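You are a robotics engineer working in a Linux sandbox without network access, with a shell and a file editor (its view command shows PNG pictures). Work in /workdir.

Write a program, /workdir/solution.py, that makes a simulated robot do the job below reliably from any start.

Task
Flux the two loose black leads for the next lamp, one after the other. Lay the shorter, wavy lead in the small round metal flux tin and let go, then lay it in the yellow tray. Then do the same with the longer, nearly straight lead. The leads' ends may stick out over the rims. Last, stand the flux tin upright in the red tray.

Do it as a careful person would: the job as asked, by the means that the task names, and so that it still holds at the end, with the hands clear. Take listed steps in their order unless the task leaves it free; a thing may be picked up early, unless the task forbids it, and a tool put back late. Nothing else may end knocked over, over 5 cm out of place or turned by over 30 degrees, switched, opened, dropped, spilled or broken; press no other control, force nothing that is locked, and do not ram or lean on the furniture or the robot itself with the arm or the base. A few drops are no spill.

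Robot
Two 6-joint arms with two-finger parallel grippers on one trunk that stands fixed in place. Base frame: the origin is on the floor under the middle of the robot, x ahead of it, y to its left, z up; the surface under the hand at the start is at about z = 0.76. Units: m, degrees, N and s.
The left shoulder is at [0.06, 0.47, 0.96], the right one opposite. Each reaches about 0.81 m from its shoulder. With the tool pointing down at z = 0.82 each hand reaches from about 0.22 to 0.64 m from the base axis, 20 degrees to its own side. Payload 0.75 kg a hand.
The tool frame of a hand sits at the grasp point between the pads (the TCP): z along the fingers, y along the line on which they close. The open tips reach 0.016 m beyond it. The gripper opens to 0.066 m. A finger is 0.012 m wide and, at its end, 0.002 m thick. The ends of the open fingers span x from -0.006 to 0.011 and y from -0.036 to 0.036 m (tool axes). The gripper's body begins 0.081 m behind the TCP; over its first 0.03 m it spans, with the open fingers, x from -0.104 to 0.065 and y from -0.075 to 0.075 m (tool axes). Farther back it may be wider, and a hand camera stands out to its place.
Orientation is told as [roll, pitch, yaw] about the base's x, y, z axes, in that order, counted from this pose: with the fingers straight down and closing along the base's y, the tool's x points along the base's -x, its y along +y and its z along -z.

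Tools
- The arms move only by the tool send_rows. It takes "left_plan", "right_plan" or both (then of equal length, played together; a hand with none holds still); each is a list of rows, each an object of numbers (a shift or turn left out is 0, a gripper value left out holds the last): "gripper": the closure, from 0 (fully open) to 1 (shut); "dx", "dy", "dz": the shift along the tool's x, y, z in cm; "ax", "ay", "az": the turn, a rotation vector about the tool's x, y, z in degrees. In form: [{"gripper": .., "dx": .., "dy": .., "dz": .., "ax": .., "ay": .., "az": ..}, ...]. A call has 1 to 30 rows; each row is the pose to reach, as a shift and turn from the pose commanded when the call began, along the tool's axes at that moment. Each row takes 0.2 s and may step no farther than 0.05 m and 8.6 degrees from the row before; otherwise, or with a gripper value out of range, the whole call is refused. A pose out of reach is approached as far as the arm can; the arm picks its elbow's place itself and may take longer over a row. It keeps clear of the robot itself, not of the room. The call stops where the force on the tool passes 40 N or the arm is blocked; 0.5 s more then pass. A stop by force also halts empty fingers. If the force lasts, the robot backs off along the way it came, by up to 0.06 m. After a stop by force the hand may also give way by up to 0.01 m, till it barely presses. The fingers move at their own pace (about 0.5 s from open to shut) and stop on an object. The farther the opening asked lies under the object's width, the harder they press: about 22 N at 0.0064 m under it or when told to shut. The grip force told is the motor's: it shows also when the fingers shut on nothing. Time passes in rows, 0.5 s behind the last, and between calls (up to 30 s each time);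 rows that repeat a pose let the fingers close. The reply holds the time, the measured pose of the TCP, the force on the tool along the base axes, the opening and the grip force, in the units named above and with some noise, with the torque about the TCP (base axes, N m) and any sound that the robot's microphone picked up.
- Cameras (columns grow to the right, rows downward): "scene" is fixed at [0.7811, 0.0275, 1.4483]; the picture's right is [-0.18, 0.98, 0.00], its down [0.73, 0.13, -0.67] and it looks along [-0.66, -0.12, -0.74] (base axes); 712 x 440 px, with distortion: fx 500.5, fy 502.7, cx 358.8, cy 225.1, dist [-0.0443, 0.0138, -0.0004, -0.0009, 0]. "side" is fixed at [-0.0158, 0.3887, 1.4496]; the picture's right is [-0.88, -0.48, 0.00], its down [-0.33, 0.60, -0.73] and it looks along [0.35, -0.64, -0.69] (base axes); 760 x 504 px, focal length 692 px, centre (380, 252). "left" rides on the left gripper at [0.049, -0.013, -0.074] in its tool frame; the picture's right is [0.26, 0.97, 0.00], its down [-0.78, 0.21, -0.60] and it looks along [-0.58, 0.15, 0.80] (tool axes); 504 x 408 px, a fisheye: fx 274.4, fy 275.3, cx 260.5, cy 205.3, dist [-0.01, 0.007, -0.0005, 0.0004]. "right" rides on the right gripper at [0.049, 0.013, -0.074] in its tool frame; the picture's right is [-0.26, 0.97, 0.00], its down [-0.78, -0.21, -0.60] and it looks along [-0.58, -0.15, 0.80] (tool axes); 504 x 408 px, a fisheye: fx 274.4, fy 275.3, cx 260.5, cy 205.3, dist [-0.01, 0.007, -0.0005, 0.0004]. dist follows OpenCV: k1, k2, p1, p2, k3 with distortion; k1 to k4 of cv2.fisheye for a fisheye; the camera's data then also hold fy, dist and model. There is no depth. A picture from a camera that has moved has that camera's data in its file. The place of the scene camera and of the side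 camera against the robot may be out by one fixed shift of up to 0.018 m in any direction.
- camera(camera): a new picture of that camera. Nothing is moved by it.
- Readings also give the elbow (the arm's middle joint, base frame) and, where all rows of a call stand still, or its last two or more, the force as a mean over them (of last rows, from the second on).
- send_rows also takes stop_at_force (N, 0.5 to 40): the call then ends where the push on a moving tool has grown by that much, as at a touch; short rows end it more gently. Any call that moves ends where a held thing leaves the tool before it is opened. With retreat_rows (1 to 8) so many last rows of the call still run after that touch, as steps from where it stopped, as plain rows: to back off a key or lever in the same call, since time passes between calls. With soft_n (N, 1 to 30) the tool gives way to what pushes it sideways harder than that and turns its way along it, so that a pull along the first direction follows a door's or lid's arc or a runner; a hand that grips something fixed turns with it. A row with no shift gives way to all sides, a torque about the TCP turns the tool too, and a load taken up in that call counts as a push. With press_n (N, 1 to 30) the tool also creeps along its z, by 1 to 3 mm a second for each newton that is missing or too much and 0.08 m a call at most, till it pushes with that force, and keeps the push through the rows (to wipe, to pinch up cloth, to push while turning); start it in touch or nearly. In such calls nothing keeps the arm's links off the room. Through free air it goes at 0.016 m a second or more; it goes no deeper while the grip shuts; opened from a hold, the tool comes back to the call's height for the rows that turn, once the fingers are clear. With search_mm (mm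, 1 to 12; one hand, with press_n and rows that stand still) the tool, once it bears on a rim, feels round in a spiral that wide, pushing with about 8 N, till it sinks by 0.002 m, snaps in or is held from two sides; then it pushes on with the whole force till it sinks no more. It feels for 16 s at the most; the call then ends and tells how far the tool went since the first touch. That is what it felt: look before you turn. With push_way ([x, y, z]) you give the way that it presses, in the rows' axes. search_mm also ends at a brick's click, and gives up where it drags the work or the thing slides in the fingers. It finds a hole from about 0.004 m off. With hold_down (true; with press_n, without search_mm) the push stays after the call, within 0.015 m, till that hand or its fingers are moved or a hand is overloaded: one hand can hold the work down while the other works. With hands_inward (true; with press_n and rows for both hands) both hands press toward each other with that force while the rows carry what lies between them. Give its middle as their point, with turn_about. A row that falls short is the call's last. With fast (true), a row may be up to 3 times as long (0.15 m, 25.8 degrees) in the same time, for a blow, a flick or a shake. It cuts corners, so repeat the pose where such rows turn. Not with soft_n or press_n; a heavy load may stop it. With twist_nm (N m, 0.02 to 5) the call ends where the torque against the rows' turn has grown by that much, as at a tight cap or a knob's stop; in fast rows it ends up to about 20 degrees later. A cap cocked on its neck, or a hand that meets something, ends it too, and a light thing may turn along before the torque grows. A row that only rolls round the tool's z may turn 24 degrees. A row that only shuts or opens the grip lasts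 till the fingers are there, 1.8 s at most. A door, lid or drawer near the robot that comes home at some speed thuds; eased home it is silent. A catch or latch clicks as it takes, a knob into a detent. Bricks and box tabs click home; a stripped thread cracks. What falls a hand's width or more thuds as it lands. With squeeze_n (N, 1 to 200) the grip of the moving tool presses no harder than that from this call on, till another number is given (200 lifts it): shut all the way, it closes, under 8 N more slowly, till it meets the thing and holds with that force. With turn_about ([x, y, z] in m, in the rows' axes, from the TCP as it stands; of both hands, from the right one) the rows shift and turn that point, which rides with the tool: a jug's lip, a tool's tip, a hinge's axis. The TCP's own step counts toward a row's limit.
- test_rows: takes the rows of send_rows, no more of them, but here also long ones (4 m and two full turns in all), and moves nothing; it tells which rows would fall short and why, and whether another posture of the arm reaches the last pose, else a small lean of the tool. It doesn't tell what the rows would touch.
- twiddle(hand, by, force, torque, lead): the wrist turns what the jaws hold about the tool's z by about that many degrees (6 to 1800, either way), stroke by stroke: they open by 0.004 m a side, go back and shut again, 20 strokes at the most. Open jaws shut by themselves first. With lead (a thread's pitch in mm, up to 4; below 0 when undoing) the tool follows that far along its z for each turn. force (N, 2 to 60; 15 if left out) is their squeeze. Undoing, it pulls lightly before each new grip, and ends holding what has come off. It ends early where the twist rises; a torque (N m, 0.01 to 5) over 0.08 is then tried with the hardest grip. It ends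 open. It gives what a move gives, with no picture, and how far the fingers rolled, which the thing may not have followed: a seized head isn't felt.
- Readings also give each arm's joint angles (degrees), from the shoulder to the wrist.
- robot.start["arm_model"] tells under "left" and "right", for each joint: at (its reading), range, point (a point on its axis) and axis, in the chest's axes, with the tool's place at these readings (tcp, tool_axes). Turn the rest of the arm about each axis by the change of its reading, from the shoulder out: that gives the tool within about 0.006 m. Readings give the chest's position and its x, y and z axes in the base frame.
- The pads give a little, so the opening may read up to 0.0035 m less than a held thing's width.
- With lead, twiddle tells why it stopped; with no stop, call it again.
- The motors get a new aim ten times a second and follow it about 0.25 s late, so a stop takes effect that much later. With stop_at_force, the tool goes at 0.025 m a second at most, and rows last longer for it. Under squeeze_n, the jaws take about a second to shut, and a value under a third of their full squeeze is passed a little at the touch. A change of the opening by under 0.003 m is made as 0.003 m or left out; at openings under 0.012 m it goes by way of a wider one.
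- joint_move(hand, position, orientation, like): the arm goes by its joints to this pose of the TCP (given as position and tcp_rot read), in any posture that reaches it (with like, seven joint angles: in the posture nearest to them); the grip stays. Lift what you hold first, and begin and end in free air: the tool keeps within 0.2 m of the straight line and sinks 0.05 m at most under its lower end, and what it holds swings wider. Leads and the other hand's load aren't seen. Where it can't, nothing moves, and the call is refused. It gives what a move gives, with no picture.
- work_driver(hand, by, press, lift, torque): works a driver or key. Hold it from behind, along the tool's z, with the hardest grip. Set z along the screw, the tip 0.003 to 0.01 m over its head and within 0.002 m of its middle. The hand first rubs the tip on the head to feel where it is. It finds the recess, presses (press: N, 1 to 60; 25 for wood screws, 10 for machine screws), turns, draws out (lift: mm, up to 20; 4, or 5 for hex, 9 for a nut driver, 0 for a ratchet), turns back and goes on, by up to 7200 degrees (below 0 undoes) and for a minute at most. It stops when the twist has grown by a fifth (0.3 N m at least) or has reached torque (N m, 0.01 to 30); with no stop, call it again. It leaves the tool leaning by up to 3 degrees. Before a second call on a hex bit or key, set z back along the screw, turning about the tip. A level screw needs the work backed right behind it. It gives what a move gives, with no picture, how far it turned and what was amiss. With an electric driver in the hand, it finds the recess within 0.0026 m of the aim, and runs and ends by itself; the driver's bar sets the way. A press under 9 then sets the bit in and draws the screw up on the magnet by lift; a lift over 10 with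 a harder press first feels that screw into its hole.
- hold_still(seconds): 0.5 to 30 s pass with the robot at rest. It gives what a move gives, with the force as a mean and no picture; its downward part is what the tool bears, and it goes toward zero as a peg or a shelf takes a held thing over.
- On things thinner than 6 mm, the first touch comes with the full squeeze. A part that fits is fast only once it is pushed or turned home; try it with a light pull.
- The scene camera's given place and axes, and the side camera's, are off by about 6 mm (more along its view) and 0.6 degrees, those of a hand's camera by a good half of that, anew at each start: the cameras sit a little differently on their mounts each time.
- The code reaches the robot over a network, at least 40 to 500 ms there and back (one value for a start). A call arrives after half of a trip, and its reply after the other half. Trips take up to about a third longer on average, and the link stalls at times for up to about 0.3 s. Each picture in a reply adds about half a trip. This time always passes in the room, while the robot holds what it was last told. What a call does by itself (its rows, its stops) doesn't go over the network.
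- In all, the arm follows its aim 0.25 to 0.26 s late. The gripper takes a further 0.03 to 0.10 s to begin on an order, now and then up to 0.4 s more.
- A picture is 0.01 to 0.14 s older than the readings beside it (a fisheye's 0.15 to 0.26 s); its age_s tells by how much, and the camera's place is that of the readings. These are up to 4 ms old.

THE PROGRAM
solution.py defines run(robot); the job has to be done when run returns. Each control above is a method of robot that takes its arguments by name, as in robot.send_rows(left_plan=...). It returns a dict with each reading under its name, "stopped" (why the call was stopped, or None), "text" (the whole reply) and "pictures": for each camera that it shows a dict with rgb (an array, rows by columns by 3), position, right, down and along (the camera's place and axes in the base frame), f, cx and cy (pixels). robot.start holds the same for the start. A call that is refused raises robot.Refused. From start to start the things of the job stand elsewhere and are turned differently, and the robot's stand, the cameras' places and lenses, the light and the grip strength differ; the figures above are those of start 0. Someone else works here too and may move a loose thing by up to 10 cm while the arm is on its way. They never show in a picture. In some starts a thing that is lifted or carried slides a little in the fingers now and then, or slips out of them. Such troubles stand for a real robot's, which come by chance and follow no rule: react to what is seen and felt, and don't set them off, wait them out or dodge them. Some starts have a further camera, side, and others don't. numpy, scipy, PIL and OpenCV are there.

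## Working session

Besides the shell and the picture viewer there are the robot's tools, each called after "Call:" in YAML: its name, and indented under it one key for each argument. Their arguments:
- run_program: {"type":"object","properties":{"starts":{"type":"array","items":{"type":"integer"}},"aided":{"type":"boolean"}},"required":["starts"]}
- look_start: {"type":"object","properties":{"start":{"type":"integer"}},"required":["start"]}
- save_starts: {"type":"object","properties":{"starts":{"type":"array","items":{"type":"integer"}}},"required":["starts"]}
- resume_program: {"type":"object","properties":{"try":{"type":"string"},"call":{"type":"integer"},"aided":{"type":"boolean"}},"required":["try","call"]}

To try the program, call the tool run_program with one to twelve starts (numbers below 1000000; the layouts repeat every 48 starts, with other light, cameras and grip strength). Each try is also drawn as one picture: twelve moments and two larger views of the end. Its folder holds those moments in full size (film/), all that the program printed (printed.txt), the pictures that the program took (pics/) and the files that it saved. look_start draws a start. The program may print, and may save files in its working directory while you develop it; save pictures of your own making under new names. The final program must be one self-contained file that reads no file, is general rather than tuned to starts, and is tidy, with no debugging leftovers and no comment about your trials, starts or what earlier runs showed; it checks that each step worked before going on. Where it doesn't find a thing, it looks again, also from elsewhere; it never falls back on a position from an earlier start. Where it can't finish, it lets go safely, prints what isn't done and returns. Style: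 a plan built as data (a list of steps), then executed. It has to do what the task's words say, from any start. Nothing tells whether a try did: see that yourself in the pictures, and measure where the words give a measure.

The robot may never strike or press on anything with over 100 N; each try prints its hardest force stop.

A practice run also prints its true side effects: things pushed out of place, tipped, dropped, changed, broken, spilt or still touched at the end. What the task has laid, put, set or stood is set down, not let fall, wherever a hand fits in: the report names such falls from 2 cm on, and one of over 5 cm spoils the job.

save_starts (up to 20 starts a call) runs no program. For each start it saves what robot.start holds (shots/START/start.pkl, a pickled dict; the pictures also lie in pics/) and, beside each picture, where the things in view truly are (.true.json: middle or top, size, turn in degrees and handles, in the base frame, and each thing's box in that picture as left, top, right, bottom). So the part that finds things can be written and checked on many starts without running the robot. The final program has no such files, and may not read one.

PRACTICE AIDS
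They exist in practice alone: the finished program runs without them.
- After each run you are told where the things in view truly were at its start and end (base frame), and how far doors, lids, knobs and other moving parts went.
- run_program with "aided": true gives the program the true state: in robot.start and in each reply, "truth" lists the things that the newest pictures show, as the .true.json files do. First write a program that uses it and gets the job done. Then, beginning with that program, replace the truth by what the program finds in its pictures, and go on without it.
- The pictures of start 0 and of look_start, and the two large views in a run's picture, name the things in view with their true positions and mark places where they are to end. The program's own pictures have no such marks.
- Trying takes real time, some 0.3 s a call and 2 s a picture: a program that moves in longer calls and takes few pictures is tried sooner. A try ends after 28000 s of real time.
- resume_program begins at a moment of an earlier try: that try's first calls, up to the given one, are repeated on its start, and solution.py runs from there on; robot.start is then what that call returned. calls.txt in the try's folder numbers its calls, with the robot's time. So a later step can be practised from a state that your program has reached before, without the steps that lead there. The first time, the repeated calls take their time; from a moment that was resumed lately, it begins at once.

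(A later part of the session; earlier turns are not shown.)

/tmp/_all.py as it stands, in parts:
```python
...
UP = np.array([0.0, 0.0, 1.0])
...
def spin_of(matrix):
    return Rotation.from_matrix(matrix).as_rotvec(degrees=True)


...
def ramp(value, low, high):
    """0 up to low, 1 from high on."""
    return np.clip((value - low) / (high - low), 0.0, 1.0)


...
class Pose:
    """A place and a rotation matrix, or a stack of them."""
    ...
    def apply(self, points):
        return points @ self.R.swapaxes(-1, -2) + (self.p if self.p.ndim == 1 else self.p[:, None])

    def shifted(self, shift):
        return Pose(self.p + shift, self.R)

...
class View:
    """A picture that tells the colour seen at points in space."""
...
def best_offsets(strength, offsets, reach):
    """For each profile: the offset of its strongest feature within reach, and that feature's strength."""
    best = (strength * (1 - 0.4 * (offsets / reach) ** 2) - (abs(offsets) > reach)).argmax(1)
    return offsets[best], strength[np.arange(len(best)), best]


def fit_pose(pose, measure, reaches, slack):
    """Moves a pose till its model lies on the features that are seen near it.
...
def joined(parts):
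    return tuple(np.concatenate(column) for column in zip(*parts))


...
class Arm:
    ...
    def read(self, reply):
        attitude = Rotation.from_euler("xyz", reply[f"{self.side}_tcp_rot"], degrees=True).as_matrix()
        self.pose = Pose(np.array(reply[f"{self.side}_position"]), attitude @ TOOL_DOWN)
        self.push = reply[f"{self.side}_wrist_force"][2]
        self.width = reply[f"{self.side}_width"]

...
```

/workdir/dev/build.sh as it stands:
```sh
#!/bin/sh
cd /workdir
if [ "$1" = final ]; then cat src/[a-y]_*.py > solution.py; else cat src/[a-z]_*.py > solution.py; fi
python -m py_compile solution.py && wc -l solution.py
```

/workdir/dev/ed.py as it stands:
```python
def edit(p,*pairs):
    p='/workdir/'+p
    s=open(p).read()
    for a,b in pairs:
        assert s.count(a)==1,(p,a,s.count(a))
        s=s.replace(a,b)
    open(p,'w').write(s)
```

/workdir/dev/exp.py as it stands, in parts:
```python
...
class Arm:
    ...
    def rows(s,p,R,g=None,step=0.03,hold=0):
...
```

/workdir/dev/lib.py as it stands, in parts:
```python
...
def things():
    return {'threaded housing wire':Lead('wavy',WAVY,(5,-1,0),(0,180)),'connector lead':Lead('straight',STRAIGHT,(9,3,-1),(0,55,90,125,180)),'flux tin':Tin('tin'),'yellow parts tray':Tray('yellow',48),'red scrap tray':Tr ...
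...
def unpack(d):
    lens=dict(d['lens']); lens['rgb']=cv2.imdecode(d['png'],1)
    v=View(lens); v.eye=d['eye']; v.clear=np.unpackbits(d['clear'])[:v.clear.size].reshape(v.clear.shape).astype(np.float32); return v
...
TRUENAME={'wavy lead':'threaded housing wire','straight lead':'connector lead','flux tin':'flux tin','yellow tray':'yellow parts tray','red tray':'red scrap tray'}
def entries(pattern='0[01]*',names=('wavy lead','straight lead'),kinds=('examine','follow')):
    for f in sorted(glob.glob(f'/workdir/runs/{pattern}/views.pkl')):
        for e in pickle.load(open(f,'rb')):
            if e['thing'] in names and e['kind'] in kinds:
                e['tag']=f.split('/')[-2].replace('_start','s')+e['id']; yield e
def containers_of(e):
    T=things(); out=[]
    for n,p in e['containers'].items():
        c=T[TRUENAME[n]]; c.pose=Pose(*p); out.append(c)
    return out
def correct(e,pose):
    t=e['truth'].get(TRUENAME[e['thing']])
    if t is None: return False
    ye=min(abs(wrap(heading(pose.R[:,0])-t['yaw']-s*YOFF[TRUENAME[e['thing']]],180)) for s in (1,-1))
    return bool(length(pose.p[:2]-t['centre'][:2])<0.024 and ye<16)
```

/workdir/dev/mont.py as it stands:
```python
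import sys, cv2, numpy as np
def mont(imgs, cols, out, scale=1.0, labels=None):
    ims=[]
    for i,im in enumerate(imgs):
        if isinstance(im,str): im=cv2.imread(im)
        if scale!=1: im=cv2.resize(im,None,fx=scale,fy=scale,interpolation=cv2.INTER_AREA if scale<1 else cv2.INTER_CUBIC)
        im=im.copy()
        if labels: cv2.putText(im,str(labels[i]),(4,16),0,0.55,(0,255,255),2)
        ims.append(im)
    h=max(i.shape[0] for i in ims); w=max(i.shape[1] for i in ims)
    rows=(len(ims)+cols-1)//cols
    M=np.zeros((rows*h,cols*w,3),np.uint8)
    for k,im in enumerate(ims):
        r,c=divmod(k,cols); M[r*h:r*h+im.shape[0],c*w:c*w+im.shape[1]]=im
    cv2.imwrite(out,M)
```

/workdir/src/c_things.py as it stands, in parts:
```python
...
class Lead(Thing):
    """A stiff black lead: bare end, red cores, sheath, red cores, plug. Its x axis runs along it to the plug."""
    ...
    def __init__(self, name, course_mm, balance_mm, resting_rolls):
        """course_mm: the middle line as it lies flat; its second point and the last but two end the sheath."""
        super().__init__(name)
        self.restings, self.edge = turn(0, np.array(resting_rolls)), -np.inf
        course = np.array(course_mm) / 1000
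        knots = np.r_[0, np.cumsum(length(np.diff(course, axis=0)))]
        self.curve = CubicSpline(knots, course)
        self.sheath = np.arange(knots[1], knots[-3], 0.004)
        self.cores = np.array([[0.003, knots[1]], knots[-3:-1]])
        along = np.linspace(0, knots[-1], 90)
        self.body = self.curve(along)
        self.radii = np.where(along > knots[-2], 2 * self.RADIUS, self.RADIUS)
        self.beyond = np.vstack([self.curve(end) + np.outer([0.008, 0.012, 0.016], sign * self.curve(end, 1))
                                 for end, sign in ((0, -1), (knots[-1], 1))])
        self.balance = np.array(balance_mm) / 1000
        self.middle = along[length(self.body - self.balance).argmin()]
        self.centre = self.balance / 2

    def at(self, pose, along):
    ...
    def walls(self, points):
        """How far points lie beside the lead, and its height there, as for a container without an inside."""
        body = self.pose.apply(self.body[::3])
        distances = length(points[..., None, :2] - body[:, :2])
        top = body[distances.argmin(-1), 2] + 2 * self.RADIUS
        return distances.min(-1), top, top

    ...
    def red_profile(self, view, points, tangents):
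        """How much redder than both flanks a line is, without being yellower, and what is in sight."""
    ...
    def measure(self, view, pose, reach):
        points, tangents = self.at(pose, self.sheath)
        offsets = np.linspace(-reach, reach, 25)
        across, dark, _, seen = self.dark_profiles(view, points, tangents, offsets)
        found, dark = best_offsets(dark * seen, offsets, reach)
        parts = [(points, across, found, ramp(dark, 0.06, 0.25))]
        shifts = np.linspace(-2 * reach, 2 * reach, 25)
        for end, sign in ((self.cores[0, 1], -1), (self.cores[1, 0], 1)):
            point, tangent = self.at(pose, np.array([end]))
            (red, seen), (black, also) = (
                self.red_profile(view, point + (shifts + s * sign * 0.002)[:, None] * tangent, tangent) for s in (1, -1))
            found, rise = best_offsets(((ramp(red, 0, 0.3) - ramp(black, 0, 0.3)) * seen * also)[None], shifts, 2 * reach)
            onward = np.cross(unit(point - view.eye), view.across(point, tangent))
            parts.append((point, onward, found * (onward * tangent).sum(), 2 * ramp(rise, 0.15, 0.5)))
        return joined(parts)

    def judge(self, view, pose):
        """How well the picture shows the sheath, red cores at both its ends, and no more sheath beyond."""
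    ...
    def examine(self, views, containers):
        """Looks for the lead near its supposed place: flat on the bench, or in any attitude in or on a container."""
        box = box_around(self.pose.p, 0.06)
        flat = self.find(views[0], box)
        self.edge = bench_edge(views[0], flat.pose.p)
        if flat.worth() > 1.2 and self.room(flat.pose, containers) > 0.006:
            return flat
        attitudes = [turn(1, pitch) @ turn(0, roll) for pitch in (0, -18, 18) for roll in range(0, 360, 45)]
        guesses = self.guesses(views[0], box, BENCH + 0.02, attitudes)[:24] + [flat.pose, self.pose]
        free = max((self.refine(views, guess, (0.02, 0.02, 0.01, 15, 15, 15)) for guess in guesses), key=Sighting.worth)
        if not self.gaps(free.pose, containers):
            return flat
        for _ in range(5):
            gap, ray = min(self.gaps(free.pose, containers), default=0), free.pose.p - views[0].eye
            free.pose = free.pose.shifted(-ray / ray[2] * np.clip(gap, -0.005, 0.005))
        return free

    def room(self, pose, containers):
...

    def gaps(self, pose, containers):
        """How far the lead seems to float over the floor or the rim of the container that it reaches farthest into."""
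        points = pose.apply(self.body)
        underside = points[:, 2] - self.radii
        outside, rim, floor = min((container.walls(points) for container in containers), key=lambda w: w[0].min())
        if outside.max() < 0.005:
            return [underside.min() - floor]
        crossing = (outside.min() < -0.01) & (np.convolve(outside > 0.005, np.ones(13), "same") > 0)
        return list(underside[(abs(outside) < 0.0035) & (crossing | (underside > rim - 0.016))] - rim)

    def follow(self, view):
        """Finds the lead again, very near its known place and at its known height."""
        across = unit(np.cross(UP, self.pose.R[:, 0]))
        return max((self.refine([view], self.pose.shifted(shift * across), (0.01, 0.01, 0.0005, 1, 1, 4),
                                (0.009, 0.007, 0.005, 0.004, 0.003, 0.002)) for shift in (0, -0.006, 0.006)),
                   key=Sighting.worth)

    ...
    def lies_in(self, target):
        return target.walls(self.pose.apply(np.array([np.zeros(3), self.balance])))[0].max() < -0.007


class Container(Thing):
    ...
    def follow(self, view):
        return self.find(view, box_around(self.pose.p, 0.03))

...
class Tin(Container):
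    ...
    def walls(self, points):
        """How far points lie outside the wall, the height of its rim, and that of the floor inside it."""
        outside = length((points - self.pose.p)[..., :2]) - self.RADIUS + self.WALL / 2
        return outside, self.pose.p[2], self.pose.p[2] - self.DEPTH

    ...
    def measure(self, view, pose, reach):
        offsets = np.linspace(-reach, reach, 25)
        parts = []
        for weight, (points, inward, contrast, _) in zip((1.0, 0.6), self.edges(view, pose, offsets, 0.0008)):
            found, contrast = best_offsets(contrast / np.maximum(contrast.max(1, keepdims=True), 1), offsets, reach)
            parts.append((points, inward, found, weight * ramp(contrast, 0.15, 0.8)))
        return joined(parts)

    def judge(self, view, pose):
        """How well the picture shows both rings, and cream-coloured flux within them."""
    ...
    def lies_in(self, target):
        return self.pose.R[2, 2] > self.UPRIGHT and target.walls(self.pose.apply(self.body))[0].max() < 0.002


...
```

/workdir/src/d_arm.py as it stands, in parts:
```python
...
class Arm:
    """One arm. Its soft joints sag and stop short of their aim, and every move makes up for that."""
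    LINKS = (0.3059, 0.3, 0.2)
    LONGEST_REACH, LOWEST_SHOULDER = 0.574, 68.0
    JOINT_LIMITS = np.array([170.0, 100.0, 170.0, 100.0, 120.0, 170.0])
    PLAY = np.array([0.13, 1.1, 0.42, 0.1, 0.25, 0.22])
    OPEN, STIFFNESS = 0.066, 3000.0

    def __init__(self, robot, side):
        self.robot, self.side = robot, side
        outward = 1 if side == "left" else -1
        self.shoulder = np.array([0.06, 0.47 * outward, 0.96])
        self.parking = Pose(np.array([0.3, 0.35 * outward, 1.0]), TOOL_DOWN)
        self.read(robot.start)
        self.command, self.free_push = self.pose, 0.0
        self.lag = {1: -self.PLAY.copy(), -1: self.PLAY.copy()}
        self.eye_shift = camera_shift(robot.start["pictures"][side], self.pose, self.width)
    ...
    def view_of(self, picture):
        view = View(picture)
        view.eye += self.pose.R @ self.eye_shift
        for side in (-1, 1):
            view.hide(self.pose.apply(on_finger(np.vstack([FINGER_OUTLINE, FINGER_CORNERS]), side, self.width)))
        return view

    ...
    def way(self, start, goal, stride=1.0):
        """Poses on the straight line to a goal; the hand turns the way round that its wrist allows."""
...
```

View /workdir/dev/m.png

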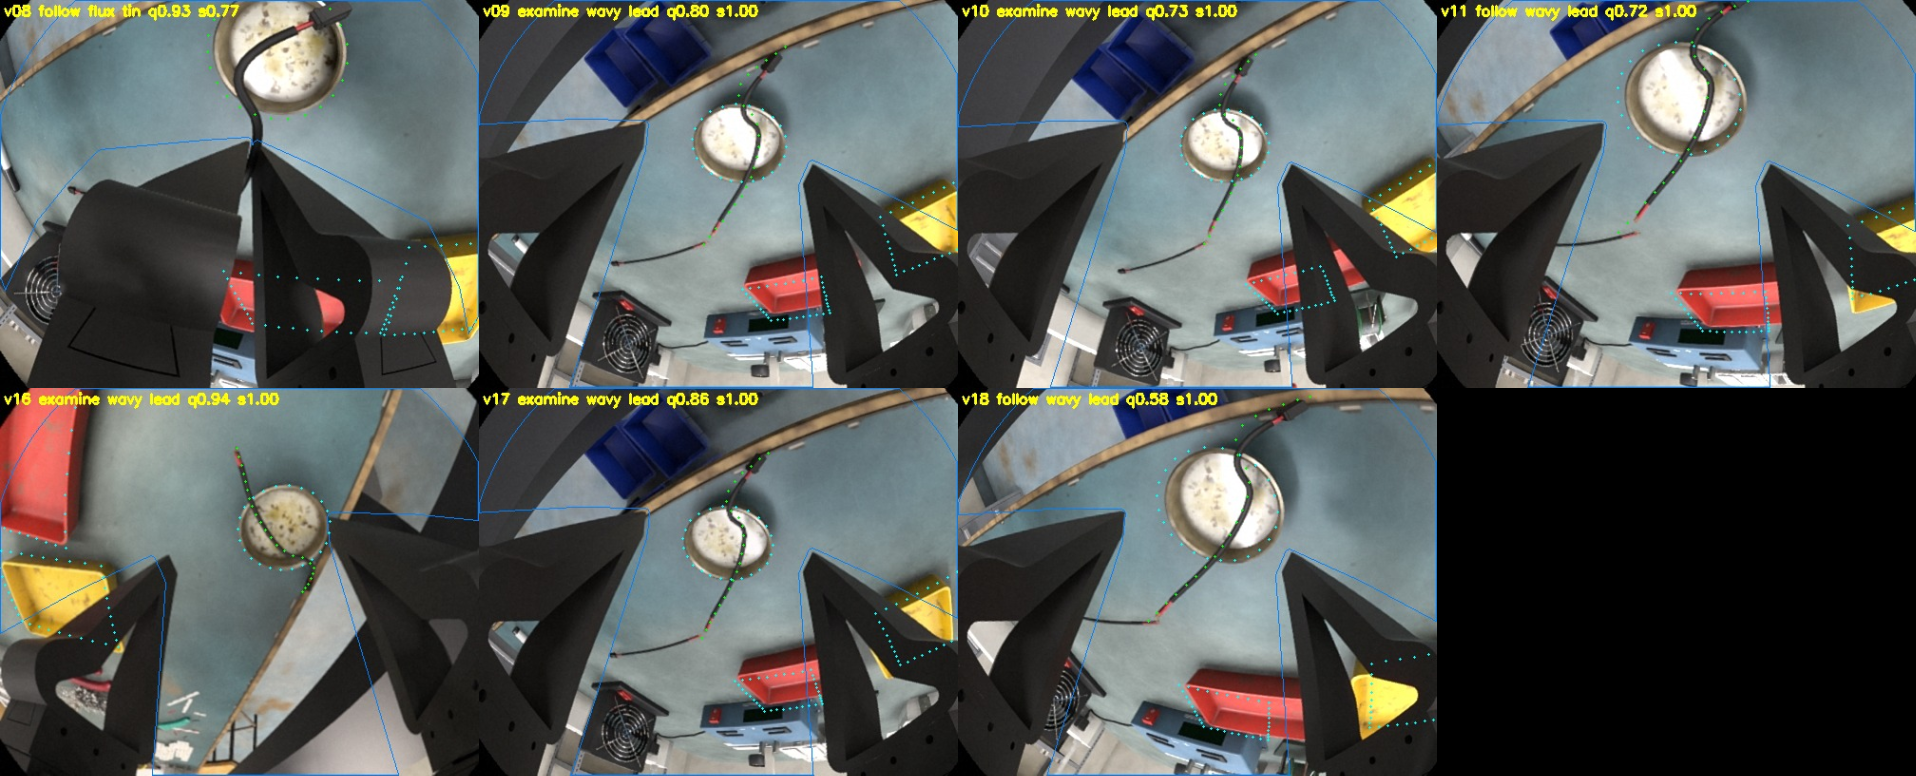

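```bash
cd /workdir/dev && cat > t30.py <<'EOF'
from lib import *
import inspect as I
T=things(); th=T['threaded housing wire']; res={}
variants={'base':(0.02,0.02,0.01,15,15,15),'p5':(0.02,0.02,0.01,5,5,15),'p2':(0.02,0.02,0.01,2,2,15)}
def snap(free,views,cs):
    for _ in range(5):
        gap, ray = min(th.gaps(free.pose, cs), default=0), free.pose.p - views[0].eye
        free.pose = free.pose.shifted(-ray / ray[2] * np.clip(gap, -0.005, 0.005))
    return free
for e in entries('01[3-7]*',names=('wavy lead',),kinds=('examine',)):
    t=e['truth'].get('threaded housing wire'); cs=containers_of(e); tin=[c for c in cs if isinstance(c,Tin)][0]
    th.pose=Pose(*e['after'])
    if t is None or not th.lies_in(tin) or t['foot_top_z'][1]<0.785 or '016s28' in e['tag'] and e['id']>'v08': continue
    views=[unpack(v) for v in e['views']]; out=[]
    rpy=Rotation.from_matrix(th.pose.R).as_euler('xyz',degrees=True)
    z=th.pose.apply(th.body)[:,2]; a=th.pose.apply(th.curve(th.middle))[2]
    print(e['tag'],'true %.0f..%.0f'%tuple(np.array(t['foot_top_z'])*1000-760),'fit %.0f..%.0f'%((z-th.radii).min()*1000-760,(z+th.radii).max()*1000-760),'r%.0f p%.0f'%tuple(rpy[:2]),'mid %.0f'%(a*1000-760),end=' | ' )
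    res[e['tag']]=1
    if len(res)%2==0: print()
EOF
python t30.py
```

```text
013s10v07 true 0..53 fit 6..56 r34 p20 mid 22 | 013s10v09 true 0..53 fit 4..56 r40 p20 mid 21 | 
013s11v05 true 0..52 fit 7..59 r27 p20 mid 25 | 013s13v06 true 0..51 fit 4..59 r41 p22 mid 22 | 
013s14v06 true 0..54 fit 5..57 r38 p20 mid 22 | 013s15v07 true 0..51 fit 7..55 r34 p19 mid 22 | 
013s15v10 true 0..50 fit -8..37 r32 p18 mid 6 | 013s15v12 true 0..52 fit 8..52 r42 p17 mid 21 | 
013s29v06 true 0..54 fit 6..53 r55 p18 mid 20 | 013s8v06 true 0..53 fit 10..52 r37 p16 mid 22 | 
013s9v07 true 0..52 fit 10..50 r32 p15 mid 22 | 014s16v05 true 0..53 fit 4..55 r46 p20 mid 20 | 
014s16v06 true 0..53 fit 7..55 r37 p19 mid 22 | 014s16v09 true 0..52 fit 9..52 r38 p17 mid 22 | 
014s16v11 true 0..52 fit 7..51 r37 p17 mid 21 | 014s17v06 true 0..52 fit 2..68 r28 p27 mid 27 | 
014s17v07 true 0..52 fit 5..54 r37 p19 mid 21 | 014s17v10 true -1..52 fit 7..51 r38 p17 mid 20 | 
014s17v12 true -1..52 fit 3..66 r31 p26 mid 25 | 014s19v05 true 0..52 fit 21..47 r56 p9 mid 26 | 
014s19v08 true 0..51 fit 20..46 r37 p9 mid 26 | 014s19v10 true 0..51 fit 10..51 r40 p16 mid 22 | 
014s20v07 true 0..52 fit 5..59 r33 p22 mid 23 | 014s20v10 true 0..53 fit 3..60 r39 p22 mid 22 | 
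014s23v05 true 13..34 fit 18..44 r-5 p-7 mid 30 | 014s23v08 true 0..53 fit 9..51 r43 p16 mid 21 | 
014s24v06 true 0..50 fit 10..49 r29 p15 mid 22 | 014s24v07 true 0..50 fit 12..48 r31 p14 mid 23 | 
014s24v10 true 0..50 fit 10..51 r29 p16 mid 23 | 014s24v12 true 0..50 fit 12..50 r40 p14 mid 22 | 
015s14v06 true 0..52 fit 6..55 r33 p19 mid 22 | 015s29v06 true 0..56 fit 4..54 r62 p20 mid 19 | 
015s3v05 true 0..51 fit 5..55 r36 p20 mid 22 | 015s3v08 true 0..51 fit 3..62 r34 p23 mid 24 | 
015s32v05 true 18..34 fit 14..51 r-17 p-13 mid 33 | 016s15v07 true 11..40 fit 14..59 r6 p17 mid 31 | 
016s17v06 true 0..53 fit 2..69 r29 p27 mid 26 | 016s17v09 true 0..53 fit 4..73 r19 p29 mid 30 | 
016s17v11 true 0..54 fit -0..69 r36 p28 mid 25 | 016s17v13 true 3..39 fit -3..49 r140 p19 mid 18 | 
016s24v06 true 0..52 fit 12..50 r37 p15 mid 23 | 016s25v05 true 0..48 fit 10..49 r29 p15 mid 22 | 
016s26v06 true 0..53 fit 3..65 r34 p25 mid 24 | 016s27v06 true 0..53 fit 5..58 r35 p21 mid 23 | 
016s28v06 true 0..52 fit 7..52 r39 p17 mid 21 | 016s31v05 true 0..51 fit 11..49 r34 p14 mid 22 | 
016s31v07 true 0..51 fit 10..49 r36 p15 mid 21 | 017s1v07 true 0..51 fit 5..59 r34 p22 mid 23 | 
017s1v08 true 0..51 fit 6..53 r38 p18 mid 21 | 017s10v07 true 0..50 fit 9..57 r24 p19 mid 25 | 
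017s10v08 true 0..50 fit 6..61 r28 p22 mid 25 | 017s10v09 true 0..50 fit 9..54 r28 p17 mid 24 | 
017s12v08 true 15..35 fit 23..39 r-12 p3 mid 34 | 017s12v09 true 15..35 fit 23..37 r-10 p2 mid 32 | 
017s15v09 true 0..52 fit 5..71 r11 p27 mid 31 | 017s15v10 true 0..52 fit 3..69 r26 p27 mid 27 | 
017s15v16 true 0..54 fit 7..53 r39 p18 mid 21 | 017s15v17 true 0..54 fit 3..66 r33 p26 mid 25 | 
017s17v08 true 0..52 fit 3..67 r26 p26 mid 27 | 017s17v09 true 0..52 fit 2..67 r29 p26 mid 26 | 
017s21v07 true 0..52 fit 3..57 r44 p21 mid 21 | 017s21v08 true 0..52 fit 8..52 r42 p17 mid 21 | 
017s21v09 true 0..52 fit 11..50 r34 p15 mid 22 | 017s28v08 true 0..48 fit 21..41 r31 p5 mid 26 | 
017s28v09 true 0..48 fit 21..40 r34 p4 mid 27 | 017s31v07 true 0..52 fit 10..51 r37 p16 mid 22 | 
017s31v08 true 0..52 fit 9..52 r36 p16 mid 22 | 
```

```bash
cat > /tmp/e4.py <<'EOF'
import sys; sys.path.insert(0,'/workdir/dev')
from ed import edit
s=open('/workdir/src/c_things.py').read()
a=s.index('    def gaps(self'); b=s.index('    def follow(self, view):\n        """Finds the lead')
new='''    def bearings(self, pose, containers):
        """Features to fit: where the lead rests on the floor or rim of the container that it reaches farthest into."""
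        points = pose.apply(self.body)
        underside = points[:, 2] - self.radii
        outside, level, floor = min((container.walls(points) for container in containers), key=lambda w: w[0].min())
        crossing = (outside.min() < -0.01) & (np.convolve(outside > 0.005, np.ones(13), "same") > 0)
        parts = self.halves & (abs(outside) < 0.0035) & (crossing | (underside > level - 0.016))
        if outside.max() < 0.005:
            level, parts = floor, [outside < 0.005]
        lowest = [np.where(part, underside, np.inf).argmin() for part in parts if part.any()]
        return points[lowest], np.tile(UP, (len(lowest), 1)), level - underside[lowest], np.full(len(lowest), 8.0)

'''
open('/workdir/src/c_things.py','w').write(s[:a]+new+s[b:])
edit('src/c_things.py',
('''        if not self.gaps(free.pose, containers):
            return flat
        for _ in range(5):
            gap, ray = min(self.gaps(free.pose, containers), default=0), free.pose.p - views[0].eye
            free.pose = free.pose.shifted(-ray / ray[2] * np.clip(gap, -0.005, 0.005))
        return free
''','''        if not len(self.bearings(free.pose, containers)[0]):
            return flat
        free.pose = self.settle(views[0], free.pose, containers)
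        return free

    def settle(self, view, pose, containers):
        """Moves the lead along the camera's rays till it rests on what bears it."""
        return fit_pose(pose, lambda at, reach: joined([self.measure(view, at, reach), self.bearings(at, containers)]),
                        (0.006, 0.005, 0.004, 0.003, 0.002, 0.002), (0.02, 0.02, 0.02, 3, 3, 10))
'''),
('''        self.centre = self.balance / 2
''','''        self.halves = np.array([along < self.middle, along >= self.middle])
        self.centre = self.balance / 2
'''))
EOF
cd /workdir && cp -r src /tmp/src_before_settle && python /tmp/e4.py; cd dev; cat > t31.py <<'EOF'
from lib import *
T=things(); rows={}
for e in entries('01[3-7]*',kinds=('examine',)):
    name=TRUENAME[e['thing']]; th=T[name]; t=e['truth'].get(name); cs=containers_of(e)
    th.pose=Pose(*e['after'])
    if t is None or t['foot_top_z'][1]<0.773 or '016s28' in e['tag'] and e['id']>'v08' or not correct(e,th.pose): continue
    where=[c.name for c in cs if th.lies_in(c)]
    v=unpack(e['views'][0]); new=th.settle(v,th.pose,cs); r=[]
    for p in (th.pose,new):
        z=p.apply(th.body)[:,2]
        r+=[(z-th.radii).min()*1000-t['foot_top_z'][0]*1000,(z+th.radii).max()*1000-t['foot_top_z'][1]*1000,p.apply(th.curve(th.middle))[2]*1000-760,th.judge(v,p)[0]]
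    rows.setdefault((th.name,tuple(where),'tipped' if th.name=='wavy' and t['foot_top_z'][1]>0.803 else ''),[]).append((e['tag'],r))
for k,v in rows.items():
    a=np.array([r for _,r in v]); print(k,len(a)); print('  mean',a.mean(0).round(2)); print('  sd  ',a.std(0).round(2))
    for tag,r in v:
        if abs(r[6]-r[2])>4 or r[7]<r[3]-0.12: print('     ',tag,np.round(r,1))
EOF
python t31.py
```

```text
('wavy', ('tin',), 'tipped') 61
  mean [ 7.18  3.6  22.89  0.82  7.63 -0.39 21.13  0.88]
  sd   [5.   7.03 3.2  0.15 2.51 1.93 0.86 0.08]
      013s15v10 [ -8.2 -12.8   6.4   0.9   8.9   0.3  21.8   0.9]
      014s17v06 [ 2.4 16.4 26.5  0.7  8.6  0.9 22.5  0.9]
      014s17v12 [ 3.5 14.1 25.4  0.7  7.5  0.8 21.1  0.8]
      014s19v05 [21.  -5.2 26.1  0.9  4.2  1.6 19.3  0.9]
      014s19v08 [20.  -4.6 25.8  0.9  7.2  1.2 21.3  0.9]
      016s17v06 [ 2.1 15.7 26.5  0.7  7.9  0.5 22.3  0.9]
      016s17v09 [ 3.6 20.1 30.2  0.2 13.4 -7.9 22.4  0.5]
      017s15v09 [ 5.3 19.5 31.1  0.2 12.7 -5.1 23.   0.8]
      017s15v10 [ 3.  17.2 27.4  0.6  8.8 -1.6 21.8  0.8]
      017s15v17 [ 2.5 12.1 25.2  0.7  6.5 -2.1 20.7  0.9]
      017s17v08 [ 3.1 15.4 26.7  0.7  8.5 -1.3 21.7  0.9]
      017s17v09 [ 2.4 14.9 25.8  0.8  7.7 -1.2 21.1  0.9]
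      017s28v09 [21.2 -7.8 26.7  0.7 12.7 -1.8 22.2  0.7]
('wavy', ('yellow',), '') 70
  mean [-1.13  1.42  8.9   0.94 -0.22  2.5   9.58  0.95]
  sd   [2.68 5.11 3.79 0.09 1.6  4.47 3.49 0.08]
      013s11v09 [-10.2  -5.8   3.4   1.   -2.4   2.9   9.5   1. ]
      013s11v21 [-3.1 -2.1  4.7  1.  -0.   3.3  8.8  1. ]
      013s13v24 [-5.1 -7.6  2.4  1.  -1.8 -0.3  6.8  1. ]
      013s14v10 [ 6.2 14.6 16.4  1.  -1.   7.5  9.3  1. ]
      013s14v29 [-5.9 -1.8  2.1  0.9 -1.   2.8  6.9  0.9]
      013s15v15 [-10.   -5.3   1.2   1.   -1.   -0.1   9.    1. ]
      013s15v46 [-11.1  -0.3   3.8   1.   -0.   19.9  19.5   0.9]
      013s8v10 [-5.7 -4.4  2.4  1.  -0.   3.1  6.9  1. ]
      016s15v11 [-1.  16.9 14.   0.8 -1.   2.6  7.7  1. ]
      016s26v23 [ 0.  -4.8  8.4  1.   6.3 12.7 19.6  0.9]
      017s15v20 [-1.   3.4 13.8  0.8 -3.8  0.8  9.5  0.9]
('straight', ('tin',), '') 76
  mean [ 7.87  2.6  27.57  0.89  8.97 -0.43 25.68  0.89]
  sd   [4.17 4.76 2.35 0.08 3.53 1.98 0.45 0.07]
      016s24v17 [14.5 21.7 29.3  0.7 14.3  7.5 24.2  0.7]
      017s12v19 [10.7  1.1 27.9  0.9 13.  -1.3 25.9  0.7]
      017s21v17 [16.3 20.4 28.3  0.8 16.1  6.8 23.9  0.8]
      017s28v18 [18.7 14.2 41.1  0.7  5.9 -1.3 25.9  1. ]
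      017s28v23 [15.8  9.8 37.   0.9  5.7 -1.2 26.   1. ]
      017s28v33 [15.   8.  33.8  1.   9.8 -0.5 25.7  0.9]
('straight', (), '') 1
  mean [15.78  8.88 35.84  0.76  5.23 -1.32 25.58  0.9 ]
  sd   [0. 0. 0. 0. 0. 0. 0. 0.]
      013s10v18 [15.8  8.9 35.8  0.8  5.2 -1.3 25.6  0.9]
('straight', ('yellow',), '') 80
  mean [ 1.97  1.82 28.84  0.9   1.96 -0.28 27.78  0.9 ]
  sd   [6.42 4.95 6.41 0.11 7.16 3.7  5.72 0.12]
      013s11v22 [ -2.7  -2.8  17.6   0.8  20.2 -13.5  25.    0.6]
      014s17v31 [ 3.6  8.3 37.6  0.9  6.4 -1.1 32.   0.9]
      014s23v49 [24.   7.  31.2  0.7 19.1 -5.4 24.9  0.8]
      014s24v47 [11.4  0.3 22.5  0.8 -1.7  1.7 17.5  0.9]
      015s14v21 [ 6.3 13.5 30.7  1.   3.5  3.2 26.3  1. ]
      016s15v21 [-5.8 17.  44.2  0.9 -1.8  1.8 36.   1. ]
      016s25v17 [ 6.7  9.  31.4  0.8  3.9 -2.2 26.7  0.8]
      016s25v23 [ 6.7  8.7 31.3  0.9  4.  -1.9 26.8  0.9]
      017s17v29 [ 6.5  3.  36.1  0.8  3.1 -0.5 32.5  0.6]
      017s28v36 [ 8.5 -5.4 17.8  1.  21.5 -5.  26.3  0.8]
('wavy', ('tin',), '') 6
  mean [ 2.31 10.41 29.69  0.8   4.16  4.42 26.33  0.9 ]
  sd   [5.7  6.31 5.49 0.23 5.69 4.   3.93 0.05]
      016s15v07 [ 3.3 19.1 31.3  0.3  9.8 -0.2 25.8  0.8]
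      017s12v08 [ 7.9  4.2 33.5  0.9  7.3  1.2 27.6  0.9]
      017s12v09 [ 7.9  1.7 32.3  0.9  7.3  1.3 27.6  1. ]
```

```bash
cd /workdir/dev && cat > t32.py <<'EOF'
from lib import *
T=things(); cases=[]
for e in entries('01[3-7]*',kinds=('examine',)):
    name=TRUENAME[e['thing']]; th=T[name]; t=e['truth'].get(name); cs=containers_of(e)
    th.pose=Pose(*e['after'])
    if t is None or t['foot_top_z'][1]<0.773 or '016s28' in e['tag'] and e['id']>'v08' or not correct(e,th.pose): continue
    where=[c.name for c in cs if th.lies_in(c)]
    if where==['yellow']: cases.append((e['tag'],th,th.pose,unpack(e['views'][0]),cs,t))
def make(cross,win,near,inside):
    def bearings(self, pose, containers):
        points = pose.apply(self.body)
        underside = points[:, 2] - self.radii
        outside, level, floor = min((container.walls(points) for container in containers), key=lambda w: w[0].min())
        crossing = (outside.min() < -0.01) & (np.convolve(outside > cross, np.ones(win), "same") > 0)
        parts = self.halves & (abs(outside) < 0.0035) & (crossing | (underside > level - near))
        if outside.max() < inside:
            level, parts = floor, [outside < inside]
        lowest = [np.where(part, underside, np.inf).argmin() for part in parts if part.any()]
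        return points[lowest], np.tile(UP, (len(lowest), 1)), level - underside[lowest], np.full(len(lowest), 8.0)
    return bearings
for args in [None,(0.005,13,0.016,0.005),(0.012,21,0.016,0.005),(0.012,21,0.008,0.005),(0.012,21,0.008,0.009),(0.012,21,0.004,0.009),(0.012,21,0.008,0.012),(0.012,21,-1,0.012)]:
    if args: Lead.bearings=make(*args)
    out={}
    for tag,th,pose,v,cs,t in cases:
        p=th.settle(v,pose,cs) if args else pose; z=p.apply(th.body)[:,2]
        out.setdefault(th.name,[]).append(((z-th.radii).min()*1000-t['foot_top_z'][0]*1000,(z+th.radii).max()*1000-t['foot_top_z'][1]*1000))
    print(args,*[f"{k}: rms {np.sqrt((np.array(a)**2).mean(0)).round(1)} n>8 {(abs(np.array(a)).max(1)>8).sum()} n>14 {(abs(np.array(a)).max(1)>14).sum()}" for k,a in out.items()])
EOF
python t32.py
```

```text
None wavy: rms [2.9 5.3] n>8 10 n>14 3 straight: rms [6.7 5.3] n>8 28 n>14 5
(0.005, 13, 0.016, 0.005) wavy: rms [1.6 5.1] n>8 8 n>14 1 straight: rms [7.4 3.7] n>8 22 n>14 8
(0.012, 21, 0.016, 0.005) wavy: rms [1.6 5.1] n>8 8 n>14 1 straight: rms [7.4 3.7] n>8 22 n>14 8
(0.012, 21, 0.008, 0.005) wavy: rms [1.6 5.1] n>8 8 n>14 1 straight: rms [7.1 3.7] n>8 22 n>14 7
(0.012, 21, 0.008, 0.009) wavy: rms [1.4 4.9] n>8 7 n>14 1 straight: rms [7.1 3.7] n>8 22 n>14 7
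(0.012, 21, 0.004, 0.009) wavy: rms [1.4 4.9] n>8 7 n>14 1 straight: rms [7.1 3.7] n>8 22 n>14 7
(0.012, 21, 0.008, 0.012) wavy: rms [1.4 4.9] n>8 7 n>14 1 straight: rms [7.1 3.7] n>8 22 n>14 7
(0.012, 21, -1, 0.012) wavy: rms [1.4 4.9] n>8 7 n>14 1 straight: rms [7. 4.] n>8 23 n>14 8
```

```bash
cd /workdir && sh dev/build.sh final && awk 'length>120{print FILENAME": "FNR": "length": "$0}' src/[a-y]_*.py; python - <<'EOF'
import re,collections
s=open('/workdir/solution.py').read()
names=set(re.findall(r'def (\w+)|class (\w+)',s)); names={a or b for a,b in names}|set(re.findall(r'\b[A-Z][A-Z_]{2,}\b',s))|set(re.findall(r'self\.(\w+)',s))
print([n for n in names if len(re.findall(r'\b'+n+r'\b',s))<2])
EOF
python -m pyflakes solution.py 2>&1 | head
```

```text
1389 solution.py
src/c_things.py: 149: 121:                 self.red_profile(view, point + (shifts + s * sign * 0.002)[:, None] * tangent, tangent) for s in (1, -1))
src/c_things.py: 150: 122:             found, rise = best_offsets(((ramp(red, 0, 0.3) - ramp(black, 0, 0.3)) * seen * also)[None], shifts, 2 * reach)
src/d_arm.py: 83: 121:         poses = [pose for start, aim in zip([self.command, *aims], aims) for pose in self.way(start, aim, 1.65) or [aim]]
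src/d_arm.py: 88: 123:                 rows.append(dict(zip(("dx", "dy", "dz", "ax", "ay", "az"), np.r_[100 * step.p, spin_of(step.R)].tolist())))
src/f_job.py: 30: 126:         views = [View(pictures[name]) for name in self.fixed_cameras] + [arm.view_of(pictures[arm.side]) for arm in self.arms]
['run', '__matmul__', '__getitem__', '__str__', 'TM_CCORR', 'MORPH_TOPHAT']
python3.13: No module named pyflakes
```

```bash
cat > /tmp/e5.py <<'EOF'
import sys; sys.path.insert(0,'/workdir/dev')
from ed import edit
edit('src/c_things.py',
('''            (red, seen), (black, also) = (
                self.red_profile(view, point + (shifts + s * sign * 0.002)[:, None] * tangent, tangent) for s in (1, -1))
            found, rise = best_offsets(((ramp(red, 0, 0.3) - ramp(black, 0, 0.3)) * seen * also)[None], shifts, 2 * reach)
''','''            (red, seen), (black, also) = (self.red_profile(view, point + np.outer(shifts + side, tangent), tangent)
                                          for side in (0.002 * sign, -0.002 * sign))
            reddening = (ramp(red, 0, 0.3) - ramp(black, 0, 0.3)) * seen * also
            found, rise = best_offsets(reddening[None], shifts, 2 * reach)
'''))
edit('src/d_arm.py',
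('''        poses = [pose for start, aim in zip([self.command, *aims], aims) for pose in self.way(start, aim, 1.65) or [aim]]
''','''        legs = zip((self.command, *aims), aims)
        poses = [pose for start, aim in legs for pose in self.way(start, aim, 1.65) or [aim]]
'''),
('''                rows.append(dict(zip(("dx", "dy", "dz", "ax", "ay", "az"), np.r_[100 * step.p, spin_of(step.R)].tolist())))
''','''                rows.append(dict(zip(self.ROW, np.r_[100 * step.p, spin_of(step.R)].tolist())))
'''),
('''    OPEN, STIFFNESS = 0.066, 3000.0
''','''    OPEN, STIFFNESS = 0.066, 3000.0
    ROW = ("dx", "dy", "dz", "ax", "ay", "az")
'''))
edit('src/f_job.py',
('''        views = [View(pictures[name]) for name in self.fixed_cameras] + [arm.view_of(pictures[arm.side]) for arm in self.arms]
''','''        views = [View(pictures[name]) for name in self.fixed_cameras]
        views += [arm.view_of(pictures[arm.side]) for arm in self.arms]
'''))
EOF
cd /workdir && python /tmp/e5.py && sh dev/build.sh && cp -r src /tmp/src_018
```

```text
1481 solution.py
```

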